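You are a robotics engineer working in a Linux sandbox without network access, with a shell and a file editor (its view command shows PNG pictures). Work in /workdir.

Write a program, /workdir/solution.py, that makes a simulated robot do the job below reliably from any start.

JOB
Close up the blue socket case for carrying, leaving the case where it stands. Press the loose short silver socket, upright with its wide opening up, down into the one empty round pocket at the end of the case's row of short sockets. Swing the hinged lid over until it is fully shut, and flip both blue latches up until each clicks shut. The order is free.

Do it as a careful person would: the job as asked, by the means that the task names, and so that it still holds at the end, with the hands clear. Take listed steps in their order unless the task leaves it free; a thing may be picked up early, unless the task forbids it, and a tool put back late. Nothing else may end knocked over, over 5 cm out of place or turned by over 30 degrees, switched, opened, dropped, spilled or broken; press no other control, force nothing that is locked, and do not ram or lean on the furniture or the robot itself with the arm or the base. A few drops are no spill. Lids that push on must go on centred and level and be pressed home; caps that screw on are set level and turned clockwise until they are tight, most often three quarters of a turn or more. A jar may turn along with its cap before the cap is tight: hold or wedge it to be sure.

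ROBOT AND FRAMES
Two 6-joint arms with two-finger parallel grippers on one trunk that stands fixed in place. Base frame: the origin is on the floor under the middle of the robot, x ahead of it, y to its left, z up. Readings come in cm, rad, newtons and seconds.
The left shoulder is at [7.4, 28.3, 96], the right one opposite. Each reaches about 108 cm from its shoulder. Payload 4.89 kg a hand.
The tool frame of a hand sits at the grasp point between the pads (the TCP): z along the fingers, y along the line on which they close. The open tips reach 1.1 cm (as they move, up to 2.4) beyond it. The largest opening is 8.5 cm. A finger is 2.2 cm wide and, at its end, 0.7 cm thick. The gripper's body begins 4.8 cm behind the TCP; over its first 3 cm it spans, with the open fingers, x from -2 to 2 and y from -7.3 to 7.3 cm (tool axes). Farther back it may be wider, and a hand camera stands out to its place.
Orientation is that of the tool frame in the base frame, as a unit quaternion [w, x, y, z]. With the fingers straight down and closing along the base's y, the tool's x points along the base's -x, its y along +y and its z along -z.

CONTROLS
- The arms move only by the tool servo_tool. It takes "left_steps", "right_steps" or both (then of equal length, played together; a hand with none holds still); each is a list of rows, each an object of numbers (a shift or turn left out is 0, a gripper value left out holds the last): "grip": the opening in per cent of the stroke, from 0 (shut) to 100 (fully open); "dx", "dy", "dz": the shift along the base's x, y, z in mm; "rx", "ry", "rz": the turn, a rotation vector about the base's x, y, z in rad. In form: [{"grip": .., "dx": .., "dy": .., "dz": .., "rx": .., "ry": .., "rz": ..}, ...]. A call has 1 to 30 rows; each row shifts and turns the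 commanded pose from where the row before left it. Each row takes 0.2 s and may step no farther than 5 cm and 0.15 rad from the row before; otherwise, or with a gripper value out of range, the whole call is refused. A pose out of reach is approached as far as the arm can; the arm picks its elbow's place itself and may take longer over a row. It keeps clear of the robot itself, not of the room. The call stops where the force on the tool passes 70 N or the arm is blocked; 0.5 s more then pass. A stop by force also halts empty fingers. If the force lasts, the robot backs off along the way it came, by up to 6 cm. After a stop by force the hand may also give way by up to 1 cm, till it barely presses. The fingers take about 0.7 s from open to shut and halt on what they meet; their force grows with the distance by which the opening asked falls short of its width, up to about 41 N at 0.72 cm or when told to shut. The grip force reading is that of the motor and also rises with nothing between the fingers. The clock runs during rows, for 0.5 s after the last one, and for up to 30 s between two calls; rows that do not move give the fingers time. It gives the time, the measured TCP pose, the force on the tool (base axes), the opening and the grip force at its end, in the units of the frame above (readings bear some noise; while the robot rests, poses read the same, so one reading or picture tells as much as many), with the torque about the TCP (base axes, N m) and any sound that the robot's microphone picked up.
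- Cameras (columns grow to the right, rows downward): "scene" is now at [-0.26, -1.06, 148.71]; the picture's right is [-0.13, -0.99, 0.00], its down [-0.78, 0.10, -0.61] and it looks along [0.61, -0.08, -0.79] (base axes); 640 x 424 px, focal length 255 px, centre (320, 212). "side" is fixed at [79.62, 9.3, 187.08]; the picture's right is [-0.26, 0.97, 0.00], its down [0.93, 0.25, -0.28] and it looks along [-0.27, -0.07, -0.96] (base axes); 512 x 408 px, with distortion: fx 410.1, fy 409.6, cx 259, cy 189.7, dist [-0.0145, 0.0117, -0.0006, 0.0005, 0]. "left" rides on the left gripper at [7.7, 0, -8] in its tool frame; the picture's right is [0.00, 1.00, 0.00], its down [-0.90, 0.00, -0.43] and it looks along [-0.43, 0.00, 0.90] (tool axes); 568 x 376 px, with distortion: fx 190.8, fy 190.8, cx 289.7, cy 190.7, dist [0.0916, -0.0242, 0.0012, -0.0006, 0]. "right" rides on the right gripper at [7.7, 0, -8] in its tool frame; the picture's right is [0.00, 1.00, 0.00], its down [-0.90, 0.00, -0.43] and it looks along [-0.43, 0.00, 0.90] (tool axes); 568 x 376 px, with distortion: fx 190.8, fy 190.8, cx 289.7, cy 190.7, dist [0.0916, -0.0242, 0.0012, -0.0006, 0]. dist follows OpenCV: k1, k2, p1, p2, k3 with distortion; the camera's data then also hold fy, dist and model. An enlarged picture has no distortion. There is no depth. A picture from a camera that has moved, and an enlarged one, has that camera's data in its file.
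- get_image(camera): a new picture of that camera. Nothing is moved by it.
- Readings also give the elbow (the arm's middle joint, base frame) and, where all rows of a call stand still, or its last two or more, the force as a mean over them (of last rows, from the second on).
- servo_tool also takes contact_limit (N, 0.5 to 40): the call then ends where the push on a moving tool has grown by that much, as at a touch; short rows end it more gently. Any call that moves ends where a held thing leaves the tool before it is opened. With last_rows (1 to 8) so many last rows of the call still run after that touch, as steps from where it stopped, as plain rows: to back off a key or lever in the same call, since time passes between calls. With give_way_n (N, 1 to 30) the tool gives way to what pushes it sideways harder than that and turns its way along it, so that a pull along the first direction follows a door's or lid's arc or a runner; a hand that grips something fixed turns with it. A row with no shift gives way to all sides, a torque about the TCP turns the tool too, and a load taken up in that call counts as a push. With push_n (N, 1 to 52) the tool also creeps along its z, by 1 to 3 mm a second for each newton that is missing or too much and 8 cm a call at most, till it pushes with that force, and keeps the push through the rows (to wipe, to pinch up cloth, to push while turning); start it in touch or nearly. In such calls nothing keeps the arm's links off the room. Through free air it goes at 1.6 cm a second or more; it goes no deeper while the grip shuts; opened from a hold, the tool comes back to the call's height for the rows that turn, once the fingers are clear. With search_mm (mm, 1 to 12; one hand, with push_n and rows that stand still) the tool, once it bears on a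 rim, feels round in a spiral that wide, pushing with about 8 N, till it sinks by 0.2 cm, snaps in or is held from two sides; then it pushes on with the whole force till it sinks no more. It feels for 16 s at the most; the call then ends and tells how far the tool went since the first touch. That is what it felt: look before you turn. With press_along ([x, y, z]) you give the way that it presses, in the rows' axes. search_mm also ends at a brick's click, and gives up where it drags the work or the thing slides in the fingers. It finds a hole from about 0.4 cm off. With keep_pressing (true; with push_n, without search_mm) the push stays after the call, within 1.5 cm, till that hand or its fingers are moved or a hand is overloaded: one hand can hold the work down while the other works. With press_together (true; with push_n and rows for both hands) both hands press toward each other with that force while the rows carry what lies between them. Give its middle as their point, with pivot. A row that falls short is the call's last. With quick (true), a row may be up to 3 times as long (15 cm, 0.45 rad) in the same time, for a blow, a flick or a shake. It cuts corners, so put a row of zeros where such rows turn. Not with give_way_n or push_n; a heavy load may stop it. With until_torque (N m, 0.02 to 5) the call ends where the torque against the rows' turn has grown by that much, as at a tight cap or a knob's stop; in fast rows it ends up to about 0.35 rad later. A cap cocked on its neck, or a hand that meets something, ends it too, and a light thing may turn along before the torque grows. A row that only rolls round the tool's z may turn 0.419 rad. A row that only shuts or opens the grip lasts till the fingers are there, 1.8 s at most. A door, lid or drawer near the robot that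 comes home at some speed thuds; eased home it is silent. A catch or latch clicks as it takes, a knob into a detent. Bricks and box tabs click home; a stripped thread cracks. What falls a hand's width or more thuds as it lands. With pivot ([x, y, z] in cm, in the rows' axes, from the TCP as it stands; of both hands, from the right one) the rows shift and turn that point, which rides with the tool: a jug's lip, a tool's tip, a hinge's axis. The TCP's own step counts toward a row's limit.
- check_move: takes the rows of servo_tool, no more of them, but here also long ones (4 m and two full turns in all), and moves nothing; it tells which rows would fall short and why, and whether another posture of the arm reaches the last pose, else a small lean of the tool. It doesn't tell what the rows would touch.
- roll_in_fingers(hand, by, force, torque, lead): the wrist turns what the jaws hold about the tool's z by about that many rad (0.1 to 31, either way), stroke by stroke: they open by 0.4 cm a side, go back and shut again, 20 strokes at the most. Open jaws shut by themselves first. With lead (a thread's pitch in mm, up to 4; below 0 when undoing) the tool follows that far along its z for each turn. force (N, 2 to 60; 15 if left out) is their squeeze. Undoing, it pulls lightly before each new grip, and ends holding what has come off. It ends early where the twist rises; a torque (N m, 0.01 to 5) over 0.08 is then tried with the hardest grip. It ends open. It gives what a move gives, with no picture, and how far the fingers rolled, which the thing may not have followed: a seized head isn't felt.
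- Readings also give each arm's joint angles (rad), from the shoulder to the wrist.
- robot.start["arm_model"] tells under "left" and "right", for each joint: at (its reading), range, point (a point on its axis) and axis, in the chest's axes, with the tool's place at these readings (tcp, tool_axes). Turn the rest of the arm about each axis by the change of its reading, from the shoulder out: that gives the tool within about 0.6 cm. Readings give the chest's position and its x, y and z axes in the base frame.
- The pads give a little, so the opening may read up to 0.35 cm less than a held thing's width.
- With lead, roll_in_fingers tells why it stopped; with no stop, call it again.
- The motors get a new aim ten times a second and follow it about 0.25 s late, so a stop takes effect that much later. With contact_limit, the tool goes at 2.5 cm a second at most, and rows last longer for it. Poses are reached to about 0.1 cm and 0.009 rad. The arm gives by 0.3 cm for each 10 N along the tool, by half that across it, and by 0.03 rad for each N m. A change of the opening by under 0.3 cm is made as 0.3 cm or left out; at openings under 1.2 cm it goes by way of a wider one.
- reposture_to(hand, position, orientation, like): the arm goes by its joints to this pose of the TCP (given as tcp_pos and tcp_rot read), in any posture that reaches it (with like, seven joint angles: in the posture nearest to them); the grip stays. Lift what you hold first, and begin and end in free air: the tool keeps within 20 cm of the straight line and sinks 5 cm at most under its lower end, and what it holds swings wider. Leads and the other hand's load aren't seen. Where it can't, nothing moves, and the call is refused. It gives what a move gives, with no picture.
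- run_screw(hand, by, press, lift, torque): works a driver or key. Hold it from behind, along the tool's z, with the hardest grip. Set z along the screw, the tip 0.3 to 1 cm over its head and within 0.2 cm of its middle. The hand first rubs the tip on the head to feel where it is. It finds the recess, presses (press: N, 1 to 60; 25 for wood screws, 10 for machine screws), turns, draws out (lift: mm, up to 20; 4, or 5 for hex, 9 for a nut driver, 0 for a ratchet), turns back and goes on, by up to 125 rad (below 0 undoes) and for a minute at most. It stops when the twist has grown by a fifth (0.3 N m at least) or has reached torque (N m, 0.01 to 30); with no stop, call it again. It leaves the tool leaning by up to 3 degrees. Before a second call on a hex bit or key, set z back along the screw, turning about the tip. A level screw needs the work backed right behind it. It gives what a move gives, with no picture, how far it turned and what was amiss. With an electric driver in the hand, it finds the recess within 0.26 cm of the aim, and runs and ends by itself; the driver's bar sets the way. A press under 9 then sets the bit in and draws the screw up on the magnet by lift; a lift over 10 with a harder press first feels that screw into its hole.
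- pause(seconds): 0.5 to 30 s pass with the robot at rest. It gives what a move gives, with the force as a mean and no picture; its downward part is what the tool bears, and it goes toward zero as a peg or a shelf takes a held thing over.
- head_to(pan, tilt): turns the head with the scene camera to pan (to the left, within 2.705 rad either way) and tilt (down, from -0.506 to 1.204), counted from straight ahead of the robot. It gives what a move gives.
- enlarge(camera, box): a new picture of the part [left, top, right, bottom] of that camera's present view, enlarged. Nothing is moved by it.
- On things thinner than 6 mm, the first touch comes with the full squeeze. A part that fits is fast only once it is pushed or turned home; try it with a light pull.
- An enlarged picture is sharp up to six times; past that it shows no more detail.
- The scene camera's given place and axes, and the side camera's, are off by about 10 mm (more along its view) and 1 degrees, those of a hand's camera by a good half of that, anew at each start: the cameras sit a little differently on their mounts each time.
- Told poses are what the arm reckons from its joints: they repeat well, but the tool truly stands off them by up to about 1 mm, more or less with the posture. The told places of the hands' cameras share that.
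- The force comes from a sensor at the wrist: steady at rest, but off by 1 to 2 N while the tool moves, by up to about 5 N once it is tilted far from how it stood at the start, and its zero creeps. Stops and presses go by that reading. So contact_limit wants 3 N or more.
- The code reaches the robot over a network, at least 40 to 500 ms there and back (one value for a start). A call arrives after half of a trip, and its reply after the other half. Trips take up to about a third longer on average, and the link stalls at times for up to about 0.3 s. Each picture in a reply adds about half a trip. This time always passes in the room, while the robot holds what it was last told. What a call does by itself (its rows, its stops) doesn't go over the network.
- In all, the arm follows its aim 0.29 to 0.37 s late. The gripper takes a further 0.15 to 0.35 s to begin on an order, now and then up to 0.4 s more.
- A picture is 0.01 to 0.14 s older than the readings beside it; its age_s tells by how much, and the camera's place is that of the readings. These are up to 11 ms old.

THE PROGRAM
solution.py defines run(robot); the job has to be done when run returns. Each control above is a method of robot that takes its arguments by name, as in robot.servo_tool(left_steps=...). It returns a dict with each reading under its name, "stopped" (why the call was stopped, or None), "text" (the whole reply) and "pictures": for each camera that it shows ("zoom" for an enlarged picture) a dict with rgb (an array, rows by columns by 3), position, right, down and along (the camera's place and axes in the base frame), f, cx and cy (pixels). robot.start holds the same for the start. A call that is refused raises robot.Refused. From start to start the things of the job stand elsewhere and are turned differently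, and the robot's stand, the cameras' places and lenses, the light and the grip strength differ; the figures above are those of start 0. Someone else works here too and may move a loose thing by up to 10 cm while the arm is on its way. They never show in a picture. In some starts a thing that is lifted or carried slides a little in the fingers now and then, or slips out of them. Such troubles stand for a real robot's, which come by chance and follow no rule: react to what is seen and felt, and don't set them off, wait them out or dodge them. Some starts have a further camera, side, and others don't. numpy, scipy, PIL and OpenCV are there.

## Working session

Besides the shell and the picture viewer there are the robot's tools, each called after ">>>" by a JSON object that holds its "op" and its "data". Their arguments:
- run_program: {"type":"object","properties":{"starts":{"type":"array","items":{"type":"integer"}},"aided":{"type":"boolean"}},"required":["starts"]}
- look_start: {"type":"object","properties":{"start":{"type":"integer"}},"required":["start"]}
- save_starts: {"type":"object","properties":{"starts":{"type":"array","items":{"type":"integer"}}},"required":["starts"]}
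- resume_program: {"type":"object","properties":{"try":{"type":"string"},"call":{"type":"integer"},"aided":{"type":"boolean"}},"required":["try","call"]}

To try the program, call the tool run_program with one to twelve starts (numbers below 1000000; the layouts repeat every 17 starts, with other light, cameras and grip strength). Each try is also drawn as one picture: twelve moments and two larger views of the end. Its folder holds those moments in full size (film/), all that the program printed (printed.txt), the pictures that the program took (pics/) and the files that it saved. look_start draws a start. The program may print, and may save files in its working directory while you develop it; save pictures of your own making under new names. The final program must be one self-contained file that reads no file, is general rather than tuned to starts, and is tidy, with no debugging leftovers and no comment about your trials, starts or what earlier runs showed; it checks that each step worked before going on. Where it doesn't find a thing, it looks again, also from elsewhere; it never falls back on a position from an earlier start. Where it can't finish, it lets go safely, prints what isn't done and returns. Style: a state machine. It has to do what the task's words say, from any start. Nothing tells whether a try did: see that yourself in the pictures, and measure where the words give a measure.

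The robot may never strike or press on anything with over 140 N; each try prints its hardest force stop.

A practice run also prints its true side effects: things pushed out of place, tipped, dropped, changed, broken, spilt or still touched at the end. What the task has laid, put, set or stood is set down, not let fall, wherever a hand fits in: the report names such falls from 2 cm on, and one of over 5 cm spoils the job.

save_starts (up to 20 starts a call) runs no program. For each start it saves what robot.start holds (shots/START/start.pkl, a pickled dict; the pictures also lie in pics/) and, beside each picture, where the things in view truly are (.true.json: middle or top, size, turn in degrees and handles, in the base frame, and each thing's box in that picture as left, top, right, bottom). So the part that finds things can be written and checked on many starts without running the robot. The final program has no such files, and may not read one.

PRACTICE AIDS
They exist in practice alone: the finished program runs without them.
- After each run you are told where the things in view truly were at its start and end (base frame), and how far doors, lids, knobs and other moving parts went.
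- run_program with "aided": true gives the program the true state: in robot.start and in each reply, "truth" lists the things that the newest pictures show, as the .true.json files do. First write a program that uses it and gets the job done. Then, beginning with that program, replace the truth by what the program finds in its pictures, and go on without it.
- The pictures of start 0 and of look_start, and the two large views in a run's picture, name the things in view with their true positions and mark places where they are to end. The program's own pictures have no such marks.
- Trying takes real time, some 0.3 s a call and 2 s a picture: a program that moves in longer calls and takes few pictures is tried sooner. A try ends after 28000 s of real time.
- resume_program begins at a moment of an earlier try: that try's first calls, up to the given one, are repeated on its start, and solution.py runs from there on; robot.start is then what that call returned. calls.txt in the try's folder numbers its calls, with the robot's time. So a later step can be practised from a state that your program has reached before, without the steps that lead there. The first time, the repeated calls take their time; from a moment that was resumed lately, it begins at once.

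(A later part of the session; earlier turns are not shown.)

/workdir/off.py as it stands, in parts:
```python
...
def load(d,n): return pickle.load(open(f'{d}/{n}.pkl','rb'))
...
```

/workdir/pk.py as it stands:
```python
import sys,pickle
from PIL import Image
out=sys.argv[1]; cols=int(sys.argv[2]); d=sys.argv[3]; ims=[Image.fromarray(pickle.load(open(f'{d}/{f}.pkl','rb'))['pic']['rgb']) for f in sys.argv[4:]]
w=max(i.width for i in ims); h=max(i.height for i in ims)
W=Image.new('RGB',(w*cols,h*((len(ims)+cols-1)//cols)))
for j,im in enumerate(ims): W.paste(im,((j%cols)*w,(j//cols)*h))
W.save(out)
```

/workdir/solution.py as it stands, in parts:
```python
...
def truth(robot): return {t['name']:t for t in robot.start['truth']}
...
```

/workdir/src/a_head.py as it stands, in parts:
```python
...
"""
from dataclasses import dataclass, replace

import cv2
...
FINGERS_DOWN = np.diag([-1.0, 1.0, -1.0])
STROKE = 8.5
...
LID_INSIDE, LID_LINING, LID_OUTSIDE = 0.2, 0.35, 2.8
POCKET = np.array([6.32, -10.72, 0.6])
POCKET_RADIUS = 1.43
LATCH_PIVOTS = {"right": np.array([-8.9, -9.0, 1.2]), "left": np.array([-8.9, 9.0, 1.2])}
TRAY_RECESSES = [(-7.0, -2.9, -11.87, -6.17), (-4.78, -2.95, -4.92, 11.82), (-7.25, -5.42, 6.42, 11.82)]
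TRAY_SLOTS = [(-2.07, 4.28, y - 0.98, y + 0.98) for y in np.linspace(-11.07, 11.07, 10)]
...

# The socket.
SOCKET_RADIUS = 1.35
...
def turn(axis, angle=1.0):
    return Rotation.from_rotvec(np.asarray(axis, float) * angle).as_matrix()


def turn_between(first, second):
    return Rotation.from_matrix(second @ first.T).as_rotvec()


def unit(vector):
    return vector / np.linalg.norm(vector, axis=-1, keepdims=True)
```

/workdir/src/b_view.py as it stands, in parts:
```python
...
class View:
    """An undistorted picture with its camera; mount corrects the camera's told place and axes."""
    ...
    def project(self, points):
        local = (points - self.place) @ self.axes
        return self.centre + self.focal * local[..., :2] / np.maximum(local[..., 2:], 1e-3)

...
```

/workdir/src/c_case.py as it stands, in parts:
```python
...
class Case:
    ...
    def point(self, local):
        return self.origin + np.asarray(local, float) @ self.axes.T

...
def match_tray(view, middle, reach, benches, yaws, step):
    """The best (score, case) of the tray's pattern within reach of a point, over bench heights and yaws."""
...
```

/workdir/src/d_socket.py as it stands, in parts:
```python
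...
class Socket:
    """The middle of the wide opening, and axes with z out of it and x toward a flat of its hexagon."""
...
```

```bash
cd /workdir && python3 - <<'E'
import re
p='src/a_head.py'; s=open(p).read()
i=s.index('TRAY_RECESSES ='); j=s.index('# The socket.')
s=s[:i]+'''TRAY_RECESSES = [(-7.05, -2.91, -11.85, -6.14), (-4.77, -2.92, -4.93, 11.85), (-7.25, -5.40, 6.44, 11.85)]
TRAY_SLOTS = [(-2.1, 4.3, y - 0.995, y + 0.995) for y in np.linspace(-11.06, 11.06, 10)]
LID_RECESSES = [(1.14, 5.28, -12.03, -8.68), (1.13, 5.25, -4.52, -2.94), (1.13, 5.25, 0.63, 2.59),
                (1.13, 2.49, 3.49, 11.86), (3.21, 5.25, 8.74, 11.87), (5.87, 7.74, -12.23, 12.07),
                (8.43, 10.1, -12.01, 2.98), (11.19, 13.06, -12.0, -4.72)]

'''+s[j:]
s=s.replace('POCKET = np.array([6.32, -10.72, 0.6])','POCKET = np.array([6.19, -10.66, 0.6])')
s=s.replace('from dataclasses import dataclass, replace\n','from collections import Counter\nfrom dataclasses import dataclass, replace\nfrom enum import Enum, auto\n')
open(p,'w').write(s)
E
cat > src/e_arm.py <<'E'


# ---------------------------------------------------------------- the arms

def tool_axes(yaw=0.0, pitch=0.0):
    """Fingers down, then pitched to point ahead, then turned about the vertical."""
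    return turn(Z, yaw) @ turn(Y, -pitch) @ FINGERS_DOWN


def tip_reach(opening):
    """How far the fingertips, which swing on links, stand beyond the TCP."""
    return np.sqrt(5.715 ** 2 - max(opening / 2 - 0.5, 0) ** 2) - 3.335


def square(middle, half):
    return middle + half * np.array([[1, 1, 0], [1, -1, 0], [-1, 1, 0], [-1, -1, 0]])


class Arm:
    """One arm with its hand camera. Moves give False where they were stopped."""

    def __init__(self, robot, side):
        self.robot, self.side, self.reading = robot, side, robot.start
        self.shoulder = np.add(robot.start["chest position"], robot.start["arm_model"][side]["point"][0])
        self.lens = View(robot.start["pictures"][side])
        self.lens_place = (self.lens.place - self.place) @ self.axes
        self.lens_axes = self.axes.T @ self.lens.axes
        self.mount = np.zeros(6)
        self.clicks = 0

    @property
    def place(self):
        return np.array(self.reading[self.side + "_tcp_pos"])

    @property
    def axes(self):
        return Rotation.from_quat(np.roll(self.reading[self.side + "_tcp_rot"], -1)).as_matrix()

    @property
    def opening(self):
        return self.reading[self.side + "_opening"]

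    @property
    def tips(self):
        return self.place + tip_reach(self.opening) * self.axes[:, 2]

    def play(self, rows, **options):
        for first in range(0, len(rows), 30):
            self.reading = self.robot.servo_tool(**{self.side + "_steps": rows[first:first + 30]}, **options)
            self.clicks += sum(line.count("click") for line in self.reading["text"].splitlines() if "heard" in line)
            if self.reading["stopped"]:
                return False
        return True

    def follow(self, poses, opening=None, pace=4.0, **options):
        """Go through (place, axes) poses in straight lines, at most pace cm a row."""
        rows, place, axes = [], self.place, self.axes
        grip = {} if opening is None else {"grip": 100 * opening / STROKE}
        for next_place, next_axes in poses:
            shift, swing = next_place - place, turn_between(axes, next_axes)
            count = int(np.ceil(max(np.linalg.norm(shift) / pace, np.linalg.norm(swing) / 0.12)))
            step = np.concatenate([10 * shift, swing]) / max(count, 1)
            rows += [dict(zip(("dx", "dy", "dz", "rx", "ry", "rz"), step.tolist()), **grip)] * count
            place, axes = next_place, next_axes
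        return self.play(rows or [grip], **options)

    def move(self, place, axes=None, **options):
        return self.follow([(place, self.axes if axes is None else axes)], **options)

    def travel(self, place, axes, ceiling, **options):
        """Go to a pose, crossing over no lower than the ceiling."""
        def raised(point):
            return np.array([*point[:2], max(point[2], ceiling)])
        return self.follow([(raised(self.place), self.axes), (raised(place), axes), (place, axes)], **options)

    def grip(self, opening):
        return self.play([{"grip": 100 * opening / STROKE}])

    def viewpoint(self, target, distance, axes):
        """The TCP's place from which the camera has the target in clear view ahead of the fingers."""
        return target - axes @ (distance * unit(np.array([-0.14, 0, 1])) + self.lens_place)

    def look(self, points):
        """An enlarged view round the points."""
        self.lens.place, self.lens.axes = self.place + self.axes @ self.lens_place, self.axes @ self.lens_axes
        size = np.array(self.lens.grey.shape[::-1])
        pixels = np.clip(self.lens.project(np.asarray(points)), 0, size)
        half = size / 2 * max(*np.ptp(pixels, axis=0) / size, 1 / 6)
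        middle = np.clip((pixels.min(axis=0) + pixels.max(axis=0)) / 2, half, size - half)
        box = np.concatenate([middle - half, middle + half]).round().astype(int).tolist()
        self.reading = self.robot.enlarge(camera=self.side, box=box)
        return View(self.reading["pictures"]["zoom"], self.mount)
E
cat > dev.py <<'E'


# ==== DEV
import sys, pickle, time as _time
np.set_printoptions(precision=2, suppress=True, linewidth=200)
_log = open('log.txt', 'w', buffering=1)
def L(*a): print(*a, file=_log)
class Spy:
    def __init__(s, robot):
        s.r = robot; s.Refused = robot.Refused; s.start = dict(robot.start); s.n = 0; s.truth = {}
        if 'scene' not in s.start.get('pictures', {}):
            s.start['pictures'] = {c: robot.get_image(camera=c)['pictures'][c] for c in ('left', 'right', 'scene')}
            if 'arm_model' not in s.start: s.start['arm_model'] = pickle.load(open('/workdir/shots/0/start.pkl', 'rb'))['arm_model']
    def __getattr__(s, name):
        def call(**k):
            o = getattr(s.r, name)(**k); s.n += 1
            who = [f.f_code.co_name for f, _ in __import__('traceback').walk_stack(None) if f.f_code.co_name not in ('call', 'play', 'follow', 'move', 'run', 'run_main', 'wrapped')][:2]
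            if name == 'servo_tool':
                h = 'left' if 'left_steps' in k else 'right'
                L(s.n, who, h[0], 't%.0f' % o['time_s'], o[h + '_tcp_pos'], 'F', o[h + '_contact_force'], 'op', o[h + '_opening'], o[h + '_finger_force'], (o['stopped'] or '')[:90])
                for l in o['text'].split('\n'):
                    if not l.startswith(('time_s', 'left_', 'right_', 'chest', 'head', 'left j', 'right j', 'stopped')): L('    >>', l[:200])
            for cam, pic in o.get('pictures', {}).items():
                pickle.dump(dict(pic=pic, who=who, read={a: b for a, b in o.items() if a != 'pictures'}), open('p%03d.pkl' % s.n, 'wb'))
                T = {t['name']: t for t in o.get('truth', [])}; s.truth.update(T)
                L(s.n, who, 'PIC', k, [(n[:12], t.get('now', (t.get('centre', t.get('top')), t.get('tilt')))) for n, t in T.items() if n.startswith(('19 mm', 'socket case')) or 'latch' in n])
            return o
        return call
def _short(v):
    if isinstance(v, Case): return 'Case(%s yaw %.2f lid %.1f)' % (v.origin, np.degrees(v.yaw), np.degrees(v.lid))
    if isinstance(v, Socket): return 'Socket(%s up %s)' % (v.mouth, v.up)
    if isinstance(v, (tuple, list)): return '(' + ', '.join(_short(a) for a in v[:4]) + ')'
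    if isinstance(v, (float, np.floating)): return '%.3f' % v
    if isinstance(v, np.ndarray): return np.array2string(v, precision=3)
    return str(v)
def _watch(f):
    def wrapped(*a, **k):
        t = _time.process_time(); v = f(*a, **k); L('   =', f.__name__, _short(v), '%.1fs' % (_time.process_time() - t)); return v
    return wrapped
for _n in list(globals()):
    if _n.startswith(('fit_', 'match_', 'gauge_')): globals()[_n] = _watch(globals()[_n])
E
cat > cal_run.py <<'E'
def run(robot):
    robot=Spy(robot); right=Arm(robot,'right'); left=Arm(robot,'left')
    sc,c=match_tray(View(robot.start['pictures']['scene']),np.array([75,0,78.]),40,np.arange(66,95,4),np.radians(np.arange(-40,41,8)),0.6)
    left.move(np.array([42,45,120.]),FINGERS_DOWN)
    for k,(yaw,pitch,d) in enumerate(((0.2,0.3,27),(-.45,.55,27),(0.3,.75,27),(1.4,.5,27),(0.8,0.3,22))):
        ax=tool_axes(c.yaw+yaw,pitch); mid=c.point([1,0,2.6])
        right.move(right.viewpoint(mid,d,ax),ax); right.play([{}])
        m=4 if k==0 else 0.5
        pts=c.point([[x,y,2.6] for x in(-8.5-m,8.5+m) for y in(-13.3-m,13.3+m)]+([[20,y,11] for y in(-13,13)] if k==3 else []))
        v=right.look(pts)
        if k==0: sc,c=match_tray(v,c.origin,6,c.bench+np.arange(-5,6),c.yaw+np.radians(np.arange(-8,9,2)),0.25)
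    robot.head_to(pan=2.0,tilt=-0.4); robot.get_image(camera='scene')
E
cat src/[a-e]_*.py dev.py cal_run.py > solution.py; python3 -c "
import pickle;st=pickle.load(open('shots/0/start.pkl','rb'));print(st['arm_model']['right']['point'][:2])"
```

```text
[[6.0, -42.0, 0.0], [0.06, -29.55, 0.0]]
```

>>> {"op": "run_program", "data": {"starts": [1,4,6,7,11,12,14,16], "aided": true}}

```text
start 1: the program crashed; ended at 7 s after 4 calls; force stops 0; side effects: none; picture: runs/011_start1/film.png
truly, at the start (base frame, cm): 19 mm socket middle [93.7, -13.6, 79.3], turned 174.0 degrees; 19 mm socket pocket top [80.6, 2.4, 78.6], turned -47.0 degrees; socket case lid middle [91.3, 13.2, 84.0], turned to 147.7 degrees (shut 0.0, open 181.0); left case latch middle [63.4, 22.0, 79.4], turned to 80.8 degrees (shut 0.0, open 85.0); right case latch middle [63.5, 4.0, 79.4], turned to 80.8 degrees (shut 0.0, open 85.0)
truly, at the end (base frame, cm): 19 mm socket middle [93.7, -13.6, 79.3], turned 174.0 degrees; 19 mm socket pocket top [80.6, 2.4, 78.6], turned -47.0 degrees; socket case lid middle [91.3, 13.2, 84.0], turned to 147.7 degrees (shut 0.0, open 181.0); left case latch middle [63.4, 22.0, 79.4], turned to 80.8 degrees (shut 0.0, open 85.0); right case latch middle [63.5, 4.0, 79.4], turned to 80.8 degrees (shut 0.0, open 85.0); 11 mm deep socket middle [75.4, 14.4, 79.6], turned -89.0 degrees; 12 mm deep socket middle [75.4, 11.8, 79.6], turned -90.0 degrees; 10 mm deep socket middle [75.4, 16.8, 79.6], turned -90.0 degrees; 13 mm deep socket middle [75.5, 9.5, 79.6], turned -91.0 degrees; socket case middle [74.2, 13.2, 79.3], turned -89.0 degrees; 9 mm deep socket middle [75.4, 19.3, 79.6], turned -90.0 degrees; 14 mm deep socket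 middle [75.4, 6.9, 79.7], turned -89.0 degrees; 12 mm socket middle [80.5, 14.4, 79.9], turned -89.0 degrees; 13 mm socket middle [80.5, 11.7, 79.9], turned -89.0 degrees; 11 mm socket middle [80.5, 17.0, 79.9], turned -89.0 degrees; 14 mm socket middle [80.6, 8.9, 79.9], turned -89.0 degrees
truly, parts that move: socket case lid turns from 0 (shut) to 181 (open) degrees: 147.7 at the start, 147.7 to 147.7 on the way, 147.7 at the end; left case latch turns from 0 (shut) to 85 (open) degrees: 80.8 at the start, 80.8 to 80.8 on the way, 80.8 at the end; right case latch turns from 0 (shut) to 85 (open) degrees: 80.8 at the start, 80.8 to 80.8 on the way, 80.8 at the end
Traceback (most recent call last):
  File "solution.py", line 492, in run
    right.move(right.viewpoint(mid,d,ax),ax); right.play([{}])
    ~~~~~~~~~~^^^^^^^^^^^^^^^^^^^^^^^^^^^^^^
  File "solution.py", line 420, in move
    return self.follow([(place, self.axes if axes is None else axes)], **options)
           ~~~~~~~~~~~^^^^^^^^^^^^^^^^^^^^^^^^^^^^^^^^^^^^^^^^^^^^^^^^^^^^^^^^^^^
  File "solution.py", line 409, in follow
    rows, place, axes = [], self.place, self.axes
                            ^^^^^^^^^^
  File "solution.py", line 385, in place
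    return np.array(self.reading[self.side + "_tcp_pos"])
                    ~~~~~~~~~~~~^^^^^^^^^^^^^^^^^^^^^^^^
KeyError: 'right_tcp_pos'

start 4: the program crashed; ended at 7 s after 4 calls; force stops 0; side effects: none; picture: runs/011_start4/film.png
truly, at the start (base frame, cm): 19 mm socket middle [83.7, -17.1, 79.3], turned -103.0 degrees; 19 mm socket pocket top [80.6, 2.4, 78.6], turned -47.0 degrees; socket case lid middle [91.3, 13.2, 84.0], turned to 147.7 degrees (shut 0.0, open 181.0); left case latch middle [63.4, 22.0, 79.4], turned to 80.8 degrees (shut 0.0, open 85.0); right case latch middle [63.5, 4.0, 79.4], turned to 80.8 degrees (shut 0.0, open 85.0)
truly, at the end (base frame, cm): 19 mm socket middle [83.7, -17.1, 79.3], turned -103.0 degrees; 19 mm socket pocket top [80.6, 2.4, 78.6], turned -47.0 degrees; socket case lid middle [91.3, 13.2, 84.0], turned to 147.7 degrees (shut 0.0, open 181.0); left case latch middle [63.4, 22.0, 79.4], turned to 80.8 degrees (shut 0.0, open 85.0); right case latch middle [63.5, 4.0, 79.4], turned to 80.8 degrees (shut 0.0, open 85.0); 11 mm deep socket middle [75.4, 14.3, 79.6], turned -89.0 degrees; 12 mm deep socket middle [75.5, 11.8, 79.6], turned -90.0 degrees; 10 mm deep socket middle [75.4, 16.7, 79.6], turned -90.0 degrees; 13 mm deep socket middle [75.5, 9.5, 79.6], turned -91.0 degrees; 12 mm socket middle [80.5, 14.4, 79.9], turned -89.0 degrees; socket case middle [74.2, 13.1, 79.3], turned -89.0 degrees; 13 mm socket middle [80.5, 11.7, 79.9], turned -89.0 degrees; 9 mm deep socket middle [75.4, 19.3, 79.6], turned -90.0 degrees; 14 mm deep socket middle [75.4, 6.8, 79.7], turned -89.0 degrees; 11 mm socket middle [80.5, 17.0, 79.9], turned -89.0 degrees; 14 mm socket middle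 [80.6, 8.9, 79.9], turned -89.0 degrees
truly, parts that move: socket case lid turns from 0 (shut) to 181 (open) degrees: 147.7 at the start, 147.7 to 147.7 on the way, 147.7 at the end; left case latch turns from 0 (shut) to 85 (open) degrees: 80.8 at the start, 80.8 to 80.8 on the way, 80.8 at the end; right case latch turns from 0 (shut) to 85 (open) degrees: 80.8 at the start, 80.8 to 80.8 on the way, 80.8 at the end
Traceback (most recent call last):
  File "solution.py", line 492, in run
    right.move(right.viewpoint(mid,d,ax),ax); right.play([{}])
    ~~~~~~~~~~^^^^^^^^^^^^^^^^^^^^^^^^^^^^^^
  File "solution.py", line 420, in move
    return self.follow([(place, self.axes if axes is None else axes)], **options)
           ~~~~~~~~~~~^^^^^^^^^^^^^^^^^^^^^^^^^^^^^^^^^^^^^^^^^^^^^^^^^^^^^^^^^^^
  File "solution.py", line 409, in follow
    rows, place, axes = [], self.place, self.axes
                            ^^^^^^^^^^
  File "solution.py", line 385, in place
    return np.array(self.reading[self.side + "_tcp_pos"])
                    ~~~~~~~~~~~~^^^^^^^^^^^^^^^^^^^^^^^^
KeyError: 'right_tcp_pos'

start 6: the program crashed; ended at 6 s after 4 calls; force stops 0; side effects: none; picture: runs/011_start6/film.png
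truly, at the start (base frame, cm): 19 mm socket middle [75.0, -16.8, 79.3], turned -142.0 degrees; 19 mm socket pocket top [75.6, -2.6, 78.6], turned -47.0 degrees; socket case lid middle [86.3, 8.2, 84.0], turned to 147.7 degrees (shut 0.0, open 181.0); left case latch middle [58.4, 17.0, 79.4], turned to 80.8 degrees (shut 0.0, open 85.0); right case latch middle [58.5, -1.0, 79.4], turned to 80.8 degrees (shut 0.0, open 85.0)
truly, at the end (base frame, cm): 19 mm socket middle [75.0, -16.8, 79.3], turned -142.0 degrees; 19 mm socket pocket top [75.6, -2.6, 78.6], turned -47.0 degrees; socket case lid middle [86.3, 8.2, 84.0], turned to 147.7 degrees (shut 0.0, open 181.0); left case latch middle [58.4, 17.0, 79.4], turned to 80.8 degrees (shut 0.0, open 85.0); right case latch middle [58.5, -1.0, 79.4], turned to 80.8 degrees (shut 0.0, open 85.0); 11 mm deep socket middle [70.4, 9.3, 79.6], turned -89.0 degrees; 12 mm deep socket middle [70.5, 6.8, 79.6], turned -90.0 degrees; 10 mm deep socket middle [70.4, 11.7, 79.6], turned -90.0 degrees; 13 mm deep socket middle [70.5, 4.5, 79.6], turned -91.0 degrees; 9 mm deep socket middle [70.4, 14.3, 79.6], turned -90.0 degrees; socket case middle [69.2, 8.1, 79.3], turned -89.0 degrees; 12 mm socket middle [75.5, 9.4, 79.9], turned -89.0 degrees; 13 mm socket middle [75.5, 6.7, 79.9], turned -89.0 degrees; 11 mm socket middle [75.5, 12.0, 79.9], turned -89.0 degrees; 14 mm deep socket middle [70.4, 1.8, 79.7], turned -89.0 degrees; 10 mm socket middle [75.4, 14.5, 79.9], turned -89.0 degrees
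truly, parts that move: socket case lid turns from 0 (shut) to 181 (open) degrees: 147.7 at the start, 147.7 to 147.7 on the way, 147.7 at the end; left case latch turns from 0 (shut) to 85 (open) degrees: 80.8 at the start, 80.8 to 80.8 on the way, 80.8 at the end; right case latch turns from 0 (shut) to 85 (open) degrees: 80.8 at the start, 80.8 to 80.8 on the way, 80.8 at the end
Traceback (most recent call last):
  File "solution.py", line 492, in run
    right.move(right.viewpoint(mid,d,ax),ax); right.play([{}])
    ~~~~~~~~~~^^^^^^^^^^^^^^^^^^^^^^^^^^^^^^
  File "solution.py", line 420, in move
    return self.follow([(place, self.axes if axes is None else axes)], **options)
           ~~~~~~~~~~~^^^^^^^^^^^^^^^^^^^^^^^^^^^^^^^^^^^^^^^^^^^^^^^^^^^^^^^^^^^
  File "solution.py", line 409, in follow
    rows, place, axes = [], self.place, self.axes
                            ^^^^^^^^^^
  File "solution.py", line 385, in place
    return np.array(self.reading[self.side + "_tcp_pos"])
                    ~~~~~~~~~~~~^^^^^^^^^^^^^^^^^^^^^^^^
KeyError: 'right_tcp_pos'

start 7: the program crashed; ended at 6 s after 4 calls; force stops 0; side effects: none; picture: runs/011_start7/film.png
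truly, at the start (base frame, cm): 19 mm socket middle [77.4, -11.2, 79.3], turned -171.0 degrees; 19 mm socket pocket top [75.6, 2.4, 78.6], turned -47.0 degrees; socket case lid middle [86.3, 13.2, 84.0], turned to 147.7 degrees (shut 0.0, open 181.0); left case latch middle [58.4, 22.0, 79.4], turned to 80.8 degrees (shut 0.0, open 85.0); right case latch middle [58.5, 4.0, 79.4], turned to 80.8 degrees (shut 0.0, open 85.0)
truly, at the end (base frame, cm): 19 mm socket middle [77.4, -11.2, 79.3], turned -171.0 degrees; 19 mm socket pocket top [75.6, 2.4, 78.6], turned -47.0 degrees; socket case lid middle [86.3, 13.2, 84.0], turned to 147.7 degrees (shut 0.0, open 181.0); left case latch middle [58.4, 22.0, 79.4], turned to 80.8 degrees (shut 0.0, open 85.0); right case latch middle [58.5, 4.0, 79.4], turned to 80.8 degrees (shut 0.0, open 85.0); 11 mm deep socket middle [70.4, 14.3, 79.6], turned -89.0 degrees; 12 mm deep socket middle [70.5, 11.8, 79.6], turned -90.0 degrees; 10 mm deep socket middle [70.4, 16.7, 79.6], turned -90.0 degrees; 13 mm deep socket middle [70.5, 9.5, 79.6], turned -91.0 degrees; socket case middle [69.2, 13.1, 79.3], turned -89.0 degrees; 9 mm deep socket middle [70.4, 19.3, 79.6], turned -90.0 degrees; 14 mm deep socket middle [70.4, 6.8, 79.7], turned -89.0 degrees; 12 mm socket middle [75.5, 14.4, 79.9], turned -89.0 degrees; 13 mm socket middle [75.5, 11.7, 79.9], turned -89.0 degrees; 11 mm socket middle [75.5, 17.0, 79.9], turned -89.0 degrees; 15 mm deep socket middle [70.5, 4.5, 79.8], turned -89.0 degrees
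truly, parts that move: socket case lid turns from 0 (shut) to 181 (open) degrees: 147.7 at the start, 147.7 to 147.7 on the way, 147.7 at the end; left case latch turns from 0 (shut) to 85 (open) degrees: 80.8 at the start, 80.8 to 80.8 on the way, 80.8 at the end; right case latch turns from 0 (shut) to 85 (open) degrees: 80.8 at the start, 80.8 to 80.8 on the way, 80.8 at the end
Traceback (most recent call last):
  File "solution.py", line 492, in run
    right.move(right.viewpoint(mid,d,ax),ax); right.play([{}])
    ~~~~~~~~~~^^^^^^^^^^^^^^^^^^^^^^^^^^^^^^
  File "solution.py", line 420, in move
    return self.follow([(place, self.axes if axes is None else axes)], **options)
           ~~~~~~~~~~~^^^^^^^^^^^^^^^^^^^^^^^^^^^^^^^^^^^^^^^^^^^^^^^^^^^^^^^^^^^
  File "solution.py", line 409, in follow
    rows, place, axes = [], self.place, self.axes
                            ^^^^^^^^^^
  File "solution.py", line 385, in place
    return np.array(self.reading[self.side + "_tcp_pos"])
                    ~~~~~~~~~~~~^^^^^^^^^^^^^^^^^^^^^^^^
KeyError: 'right_tcp_pos'

start 11: the program crashed; ended at 6 s after 4 calls; force stops 0; side effects: none; picture: runs/011_start11/film.png
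truly, at the start (base frame, cm): 19 mm socket middle [78.4, -9.8, 79.3], turned 109.0 degrees; 19 mm socket pocket top [70.6, 2.4, 78.6], turned -47.0 degrees; socket case lid middle [81.3, 13.2, 84.0], turned to 147.7 degrees (shut 0.0, open 181.0); left case latch middle [53.4, 22.0, 79.4], turned to 80.8 degrees (shut 0.0, open 85.0); right case latch middle [53.5, 4.0, 79.4], turned to 80.8 degrees (shut 0.0, open 85.0)
truly, at the end (base frame, cm): 19 mm socket middle [78.4, -9.8, 79.3], turned 109.0 degrees; 19 mm socket pocket top [70.6, 2.4, 78.6], turned -47.0 degrees; socket case lid middle [81.3, 13.2, 84.0], turned to 147.7 degrees (shut 0.0, open 181.0); left case latch middle [53.4, 22.0, 79.4], turned to 80.8 degrees (shut 0.0, open 85.0); right case latch middle [53.5, 4.0, 79.4], turned to 80.8 degrees (shut 0.0, open 85.0); 13 mm deep socket middle [65.5, 9.5, 79.6], turned -91.0 degrees; 12 mm deep socket middle [65.4, 11.8, 79.6], turned -90.0 degrees; 14 mm deep socket middle [65.4, 6.9, 79.7], turned -89.0 degrees; 11 mm deep socket middle [65.4, 14.4, 79.6], turned -89.0 degrees; 15 mm deep socket middle [65.5, 4.5, 79.8], turned -89.0 degrees; socket case middle [64.2, 13.2, 79.3], turned -89.0 degrees; 10 mm deep socket middle [65.4, 16.8, 79.6], turned -90.0 degrees; 13 mm socket middle [70.5, 11.7, 79.9], turned -89.0 degrees; 14 mm socket middle [70.6, 8.9, 79.9], turned -89.0 degrees; universal joint middle [65.4, 2.1, 79.6], turned -89.0 degrees; 12 mm socket middle [70.5, 14.4, 79.9], turned -89.0 degrees
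truly, parts that move: socket case lid turns from 0 (shut) to 181 (open) degrees: 147.7 at the start, 147.7 to 147.7 on the way, 147.7 at the end; left case latch turns from 0 (shut) to 85 (open) degrees: 80.8 at the start, 80.8 to 80.8 on the way, 80.8 at the end; right case latch turns from 0 (shut) to 85 (open) degrees: 80.8 at the start, 80.8 to 80.8 on the way, 80.8 at the end
Traceback (most recent call last):
  File "solution.py", line 492, in run
    right.move(right.viewpoint(mid,d,ax),ax); right.play([{}])
    ~~~~~~~~~~^^^^^^^^^^^^^^^^^^^^^^^^^^^^^^
  File "solution.py", line 420, in move
    return self.follow([(place, self.axes if axes is None else axes)], **options)
           ~~~~~~~~~~~^^^^^^^^^^^^^^^^^^^^^^^^^^^^^^^^^^^^^^^^^^^^^^^^^^^^^^^^^^^
  File "solution.py", line 409, in follow
    rows, place, axes = [], self.place, self.axes
                            ^^^^^^^^^^
  File "solution.py", line 385, in place
    return np.array(self.reading[self.side + "_tcp_pos"])
                    ~~~~~~~~~~~~^^^^^^^^^^^^^^^^^^^^^^^^
KeyError: 'right_tcp_pos'

start 12: the program crashed; ended at 6 s after 4 calls; force stops 0; side effects: none; picture: runs/011_start12/film.png
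truly, at the start (base frame, cm): 19 mm socket middle [76.8, -18.6, 79.3], turned -53.0 degrees; 19 mm socket pocket top [75.6, 2.4, 78.6], turned -47.0 degrees; socket case lid middle [86.3, 13.2, 84.0], turned to 147.7 degrees (shut 0.0, open 181.0); left case latch middle [58.4, 22.0, 79.4], turned to 80.8 degrees (shut 0.0, open 85.0); right case latch middle [58.5, 4.0, 79.4], turned to 80.8 degrees (shut 0.0, open 85.0); 8 mm deep socket middle [70.4, 24.2, 79.6], turned -89.0 degrees
truly, at the end (base frame, cm): 19 mm socket middle [76.8, -18.6, 79.3], turned -53.0 degrees; 19 mm socket pocket top [75.6, 2.4, 78.6], turned -47.0 degrees; socket case lid middle [86.3, 13.2, 84.0], turned to 147.7 degrees (shut 0.0, open 181.0); left case latch middle [58.4, 22.0, 79.4], turned to 80.8 degrees (shut 0.0, open 85.0); right case latch middle [58.5, 4.0, 79.4], turned to 80.8 degrees (shut 0.0, open 85.0); 12 mm deep socket middle [70.5, 11.8, 79.6], turned -90.0 degrees; 13 mm deep socket middle [70.5, 9.5, 79.6], turned -91.0 degrees; 11 mm deep socket middle [70.4, 14.3, 79.6], turned -89.0 degrees; 14 mm deep socket middle [70.4, 6.8, 79.7], turned -89.0 degrees; socket case middle [69.2, 13.1, 79.3], turned -89.0 degrees; 10 mm deep socket middle [70.4, 16.7, 79.6], turned -90.0 degrees; 15 mm deep socket middle [70.5, 4.5, 79.8], turned -89.0 degrees; 13 mm socket middle [75.5, 11.7, 79.9], turned -89.0 degrees; 12 mm socket middle [75.5, 14.4, 79.9], turned -89.0 degrees; 9 mm deep socket middle [70.4, 19.3, 79.6], turned -90.0 degrees; 14 mm socket middle [75.6, 8.9, 79.9], turned -89.0 degrees
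truly, parts that move: socket case lid turns from 0 (shut) to 181 (open) degrees: 147.7 at the start, 147.7 to 147.7 on the way, 147.7 at the end; left case latch turns from 0 (shut) to 85 (open) degrees: 80.8 at the start, 80.8 to 80.8 on the way, 80.8 at the end; right case latch turns from 0 (shut) to 85 (open) degrees: 80.8 at the start, 80.8 to 80.8 on the way, 80.8 at the end
Traceback (most recent call last):
  File "solution.py", line 492, in run
    right.move(right.viewpoint(mid,d,ax),ax); right.play([{}])
    ~~~~~~~~~~^^^^^^^^^^^^^^^^^^^^^^^^^^^^^^
  File "solution.py", line 420, in move
    return self.follow([(place, self.axes if axes is None else axes)], **options)
           ~~~~~~~~~~~^^^^^^^^^^^^^^^^^^^^^^^^^^^^^^^^^^^^^^^^^^^^^^^^^^^^^^^^^^^
  File "solution.py", line 409, in follow
    rows, place, axes = [], self.place, self.axes
                            ^^^^^^^^^^
  File "solution.py", line 385, in place
    return np.array(self.reading[self.side + "_tcp_pos"])
                    ~~~~~~~~~~~~^^^^^^^^^^^^^^^^^^^^^^^^
KeyError: 'right_tcp_pos'

start 14: the program crashed; ended at 6 s after 4 calls; force stops 0; side effects: none; picture: runs/011_start14/film.png
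truly, at the start (base frame, cm): 19 mm socket middle [87.6, -20.8, 79.3], turned -5.0 degrees; 19 mm socket pocket top [70.6, 2.4, 78.6], turned -47.0 degrees; socket case lid middle [81.3, 13.2, 84.0], turned to 147.7 degrees (shut 0.0, open 181.0); left case latch middle [53.4, 22.0, 79.4], turned to 80.8 degrees (shut 0.0, open 85.0); right case latch middle [53.5, 4.0, 79.4], turned to 80.8 degrees (shut 0.0, open 85.0)
truly, at the end (base frame, cm): 19 mm socket middle [87.6, -20.8, 79.3], turned -5.0 degrees; 19 mm socket pocket top [70.6, 2.4, 78.6], turned -47.0 degrees; socket case lid middle [81.3, 13.2, 84.0], turned to 147.7 degrees (shut 0.0, open 181.0); left case latch middle [53.4, 22.0, 79.4], turned to 80.8 degrees (shut 0.0, open 85.0); right case latch middle [53.5, 4.0, 79.4], turned to 80.8 degrees (shut 0.0, open 85.0); 11 mm deep socket middle [65.4, 14.4, 79.6], turned -89.0 degrees; 12 mm deep socket middle [65.4, 11.8, 79.6], turned -90.0 degrees; 10 mm deep socket middle [65.4, 16.8, 79.6], turned -90.0 degrees; 13 mm deep socket middle [65.5, 9.5, 79.6], turned -91.0 degrees; socket case middle [64.2, 13.2, 79.3], turned -89.0 degrees; 9 mm deep socket middle [65.4, 19.3, 79.6], turned -90.0 degrees; 14 mm deep socket middle [65.4, 6.9, 79.7], turned -89.0 degrees; 12 mm socket middle [70.5, 14.4, 79.9], turned -89.0 degrees; 13 mm socket middle [70.5, 11.7, 79.9], turned -89.0 degrees; 11 mm socket middle [70.5, 17.0, 79.9], turned -89.0 degrees; 14 mm socket middle [70.6, 8.9, 79.9], turned -89.0 degrees
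truly, parts that move: socket case lid turns from 0 (shut) to 181 (open) degrees: 147.7 at the start, 147.7 to 147.7 on the way, 147.7 at the end; left case latch turns from 0 (shut) to 85 (open) degrees: 80.8 at the start, 80.8 to 80.8 on the way, 80.8 at the end; right case latch turns from 0 (shut) to 85 (open) degrees: 80.8 at the start, 80.8 to 80.8 on the way, 80.8 at the end
Traceback (most recent call last):
  File "solution.py", line 492, in run
    right.move(right.viewpoint(mid,d,ax),ax); right.play([{}])
    ~~~~~~~~~~^^^^^^^^^^^^^^^^^^^^^^^^^^^^^^
  File "solution.py", line 420, in move
    return self.follow([(place, self.axes if axes is None else axes)], **options)
           ~~~~~~~~~~~^^^^^^^^^^^^^^^^^^^^^^^^^^^^^^^^^^^^^^^^^^^^^^^^^^^^^^^^^^^
  File "solution.py", line 409, in follow
    rows, place, axes = [], self.place, self.axes
                            ^^^^^^^^^^
  File "solution.py", line 385, in place
    return np.array(self.reading[self.side + "_tcp_pos"])
                    ~~~~~~~~~~~~^^^^^^^^^^^^^^^^^^^^^^^^
KeyError: 'right_tcp_pos'

start 16: the program crashed; ended at 9 s after 4 calls; force stops 0; side effects: none; picture: runs/011_start16/film.png
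truly, at the start (base frame, cm): 19 mm socket middle [90.4, -12.1, 79.3], turned -77.0 degrees; 19 mm socket pocket top [80.6, 7.4, 78.6], turned -47.0 degrees; socket case lid middle [91.3, 18.2, 84.0], turned to 147.7 degrees (shut 0.0, open 181.0); left case latch middle [63.4, 27.0, 79.4], turned to 80.8 degrees (shut 0.0, open 85.0); right case latch middle [63.5, 9.0, 79.4], turned to 80.8 degrees (shut 0.0, open 85.0)
truly, at the end (base frame, cm): 19 mm socket middle [90.4, -12.1, 79.3], turned -77.0 degrees; 19 mm socket pocket top [80.6, 7.4, 78.6], turned -47.0 degrees; socket case lid middle [91.3, 18.2, 84.0], turned to 147.7 degrees (shut 0.0, open 181.0); left case latch middle [63.4, 27.0, 79.4], turned to 80.8 degrees (shut 0.0, open 85.0); right case latch middle [63.5, 9.0, 79.4], turned to 80.8 degrees (shut 0.0, open 85.0); 12 mm deep socket middle [75.4, 16.8, 79.6], turned -90.0 degrees; 11 mm deep socket middle [75.4, 19.4, 79.6], turned -89.0 degrees; 13 mm deep socket middle [75.5, 14.5, 79.6], turned -91.0 degrees; 10 mm deep socket middle [75.4, 21.8, 79.6], turned -90.0 degrees; socket case middle [74.2, 18.2, 79.3], turned -89.0 degrees; 14 mm deep socket middle [75.4, 11.9, 79.7], turned -89.0 degrees; 9 mm deep socket middle [75.4, 24.3, 79.6], turned -90.0 degrees; 13 mm socket middle [80.5, 16.7, 79.9], turned -89.0 degrees; 12 mm socket middle [80.5, 19.4, 79.9], turned -89.0 degrees; 15 mm deep socket middle [75.5, 9.5, 79.8], turned -89.0 degrees; 14 mm socket middle [80.6, 13.9, 79.9], turned -89.0 degrees
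truly, parts that move: socket case lid turns from 0 (shut) to 181 (open) degrees: 147.7 at the start, 147.7 to 147.7 on the way, 147.7 at the end; left case latch turns from 0 (shut) to 85 (open) degrees: 80.8 at the start, 80.8 to 80.8 on the way, 80.8 at the end; right case latch turns from 0 (shut) to 85 (open) degrees: 80.8 at the start, 80.8 to 80.8 on the way, 80.8 at the end
Traceback (most recent call last):
  File "solution.py", line 492, in run
    right.move(right.viewpoint(mid,d,ax),ax); right.play([{}])
    ~~~~~~~~~~^^^^^^^^^^^^^^^^^^^^^^^^^^^^^^
  File "solution.py", line 420, in move
    return self.follow([(place, self.axes if axes is None else axes)], **options)
           ~~~~~~~~~~~^^^^^^^^^^^^^^^^^^^^^^^^^^^^^^^^^^^^^^^^^^^^^^^^^^^^^^^^^^^
  File "solution.py", line 409, in follow
    rows, place, axes = [], self.place, self.axes
                            ^^^^^^^^^^
  File "solution.py", line 385, in place
    return np.array(self.reading[self.side + "_tcp_pos"])
                    ~~~~~~~~~~~~^^^^^^^^^^^^^^^^^^^^^^^^
KeyError: 'right_tcp_pos'
```

```bash
cd /workdir && python3 - <<'E'
p='src/e_arm.py'; s=open(p).read()
s=s.replace('''        self.reading = self.robot.enlarge(camera=self.side, box=box)
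        return View(self.reading["pictures"]["zoom"], self.mount)''','''        return View(self.robot.enlarge(camera=self.side, box=box)["pictures"]["zoom"], self.mount)''')
open(p,'w').write(s)
p='dev.py'; s=open(p).read()
s=s.replace("s.n = 0; s.truth = {}","s.n = 0; s.truth = {}; s.last = dict(robot.start)")
s=s.replace("s.n += 1\n","s.n += 1; s.last.update(o)\n")
s=s.replace("read={a: b for a, b in o.items() if a != 'pictures'}","read={a: b for a, b in s.last.items() if a not in ('pictures', 'arm_model')}")
open(p,'w').write(s)
E
cat src/[a-e]_*.py dev.py cal_run.py > solution.py
```

```text
(no output)
```

>>> {"op": "run_program", "data": {"starts": [16], "aided": true}}

```text
start 16: the program ran to its end; ended at 26 s after 18 calls; force stops 0; side effects: none; picture: runs/012_start16/film.png
truly, at the start (base frame, cm): 19 mm socket middle [90.4, -12.1, 79.3], turned -77.0 degrees; 19 mm socket pocket top [80.6, 7.4, 78.6], turned -47.0 degrees; socket case lid middle [91.3, 18.2, 84.0], turned to 147.7 degrees (shut 0.0, open 181.0); left case latch middle [63.4, 27.0, 79.4], turned to 80.8 degrees (shut 0.0, open 85.0); right case latch middle [63.5, 9.0, 79.4], turned to 80.8 degrees (shut 0.0, open 85.0)
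truly, at the end (base frame, cm): 19 mm socket middle [90.4, -12.1, 79.3], turned -77.0 degrees; 19 mm socket pocket top [80.6, 7.4, 78.6], turned -47.0 degrees; socket case lid middle [91.3, 18.2, 84.0], turned to 147.7 degrees (shut 0.0, open 181.0); left case latch middle [63.4, 27.0, 79.4], turned to 80.8 degrees (shut 0.0, open 85.0); right case latch middle [63.5, 9.0, 79.4], turned to 80.8 degrees (shut 0.0, open 85.0); 11 mm deep socket middle [75.4, 19.4, 79.6], turned -89.0 degrees; 12 mm deep socket middle [75.4, 16.8, 79.6], turned -90.0 degrees; 12 mm socket middle [80.5, 19.4, 79.9], turned -89.0 degrees; 13 mm socket middle [80.5, 16.7, 79.9], turned -89.0 degrees; 10 mm deep socket middle [75.4, 21.8, 79.6], turned -90.0 degrees; 11 mm socket middle [80.5, 22.0, 79.9], turned -89.0 degrees; 13 mm deep socket middle [75.5, 14.5, 79.6], turned -91.0 degrees; socket case middle [74.2, 18.2, 79.3], turned -89.0 degrees; 14 mm socket middle [80.6, 13.9, 79.9], turned -89.0 degrees; 9 mm deep socket middle [75.4, 24.3, 79.6], turned -90.0 degrees; 10 mm socket middle [80.4, 24.5, 79.9], turned -89.0 degrees
truly, parts that move: socket case lid turns from 0 (shut) to 181 (open) degrees: 147.7 at the start, 147.7 to 147.7 on the way, 147.7 at the end; left case latch turns from 0 (shut) to 85 (open) degrees: 80.8 at the start, 80.8 to 80.8 on the way, 80.8 at the end; right case latch turns from 0 (shut) to 85 (open) degrees: 80.8 at the start, 80.8 to 80.8 on the way, 80.8 at the end
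```

```bash
cd /workdir && cut -c1-200 runs/012_start16/log.txt; python3 pk.py pics/m1.png 3 runs/012_start16 p004 p007 p010 p013 p016
```

```text
   = match_tray (0.712, Case([72.6 18.  78. ] yaw 0.00 lid 0.0)) 0.2s
1 ['<module>', '_run_code'] l t2 [41.95, 45.0, 120.02] F [0.1, 0.1, 0.2] op 8.52 0.0 
2 ['<module>', '_run_code'] r t6 [71.61, 17.61, 99.79] F [0.3, 0.4, -0.7] op 8.52 0.1 
3 ['<module>', '_run_code'] r t7 [71.62, 17.61, 99.77] F [0.7, 0.3, -1.0] op 8.52 0.1 
4 ['<module>', '_run_code'] PIC {'camera': 'right', 'box': [101, 0, 486, 255]} [('19 mm socket', ([90.4, -12.1, 79.3], 0)), ('19 mm socket', ([80.6, 7.4, 78.6], None)), ('socket case ', 147.7), ('left
   = match_tray (0.696, Case([75.6 18.5 77. ] yaw 0.00 lid 0.0)) 0.2s
5 ['<module>', '_run_code'] r t9 [70.67, 21.36, 97.72] F [1.1, 0.0, -0.8] op 8.52 0.1 
6 ['<module>', '_run_code'] r t10 [70.68, 21.37, 97.74] F [1.3, 0.0, -1.0] op 8.52 0.0 
7 ['<module>', '_run_code'] PIC {'camera': 'right', 'box': [140, 0, 419, 185]} [('19 mm socket', ([90.4, -12.1, 79.3], 0)), ('19 mm socket', ([80.6, 7.4, 78.6], None)), ('socket case ', 147.7), ('left
8 ['<module>', '_run_code'] r t13 [66.94, 15.64, 96.06] F [2.2, 2.1, -3.1] op 8.52 0.1 
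9 ['<module>', '_run_code'] r t14 [66.95, 15.61, 96.07] F [2.6, 2.0, -3.0] op 8.52 0.1 
10 ['<module>', '_run_code'] PIC {'camera': 'right', 'box': [138, 0, 437, 198]} [('19 mm socket', ([90.4, -12.1, 79.3], 0)), ('19 mm socket', ([80.6, 7.4, 78.6], None)), ('socket case ', 147.7), ('lef
11 ['<module>', '_run_code'] r t17 [75.64, 12.87, 98.12] F [0.5, 1.9, -1.4] op 8.52 0.0 
12 ['<module>', '_run_code'] r t18 [75.65, 12.87, 98.09] F [0.5, 1.4, -1.3] op 8.52 0.0 
13 ['<module>', '_run_code'] PIC {'camera': 'right', 'box': [0, 0, 397, 263]} [('19 mm socket', ([90.4, -12.1, 79.3], 0)), ('19 mm socket', ([80.6, 7.4, 78.6], None)), ('socket case ', 147.7), ('left 
14 ['<module>', '_run_code'] r t21 [76.76, 18.73, 94.3] F [0.7, 0.8, -1.0] op 8.52 0.1 
15 ['<module>', '_run_code'] r t22 [76.75, 18.73, 94.29] F [0.6, 0.8, -1.0] op 8.52 0.0 
16 ['<module>', '_run_code'] PIC {'camera': 'right', 'box': [112, 0, 440, 218]} [('19 mm socket', ([90.4, -12.1, 79.3], 0)), ('19 mm socket', ([80.6, 7.4, 78.6], None)), ('socket case ', 147.7), ('lef
18 ['_run_code', '_run_module_as_main'] PIC {'camera': 'scene'} [('19 mm socket', ([90.4, -12.1, 79.3], 0)), ('19 mm socket', ([80.6, 7.4, 78.6], None)), ('socket case ', 147.7), ('left case la', 80.8
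```

View /workdir/pics/m1.png

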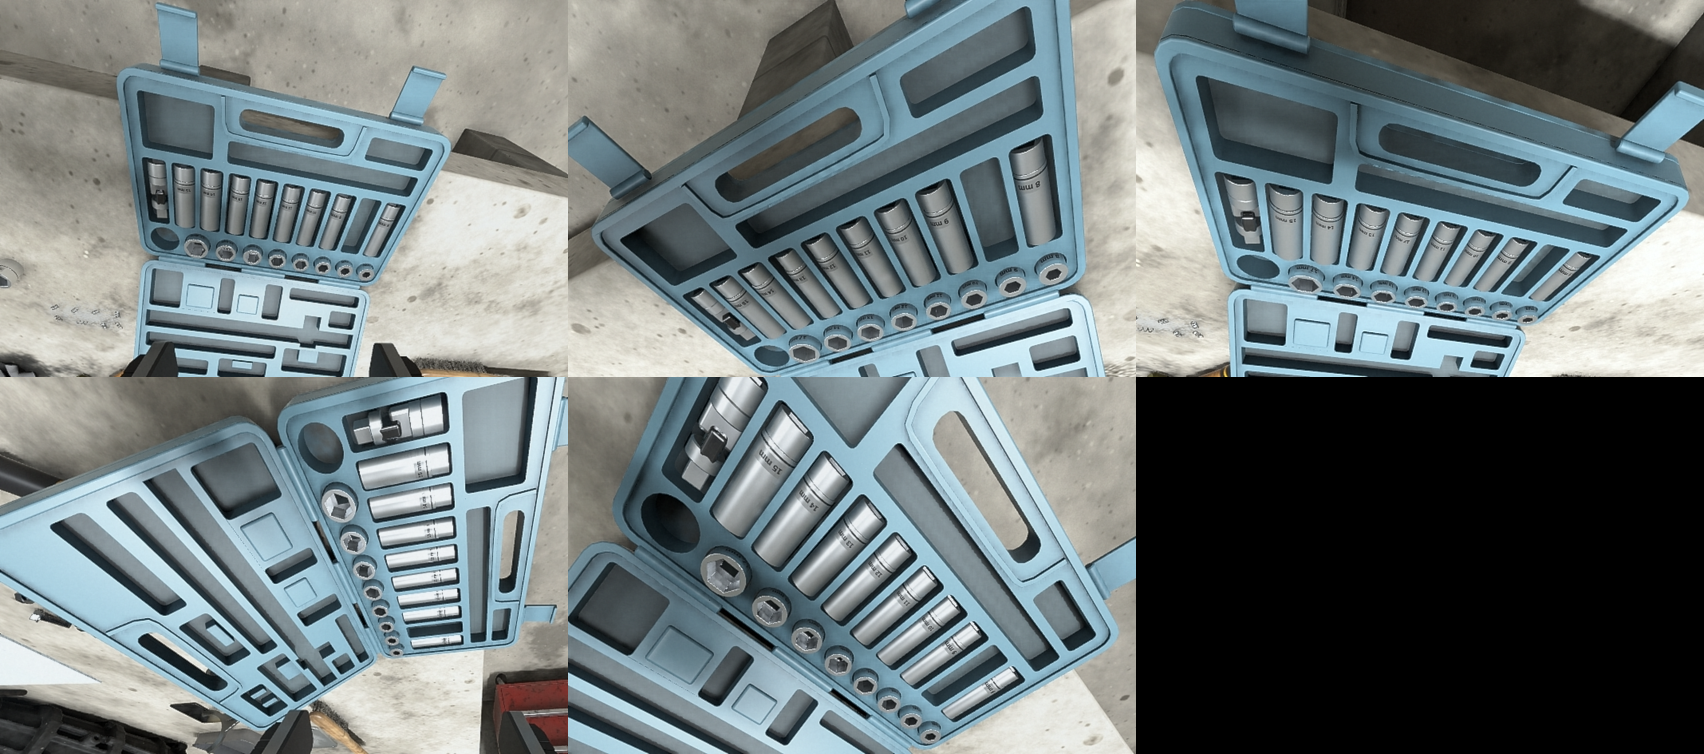

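```bash
cd /workdir && sed -i "s/    robot.head_to(pan=2.0,tilt=-0.4); robot.get_image(camera='scene')/    right.move(np.array([35,-50,120.]),FINGERS_DOWN); robot.head_to(pan=2.0,tilt=-0.4); robot.get_image(camera='scene'); robot.get_image(camera='right')/" cal_run.py && cat src/[a-e]_*.py dev.py cal_run.py > solution.py
```

```text
(no output)
```

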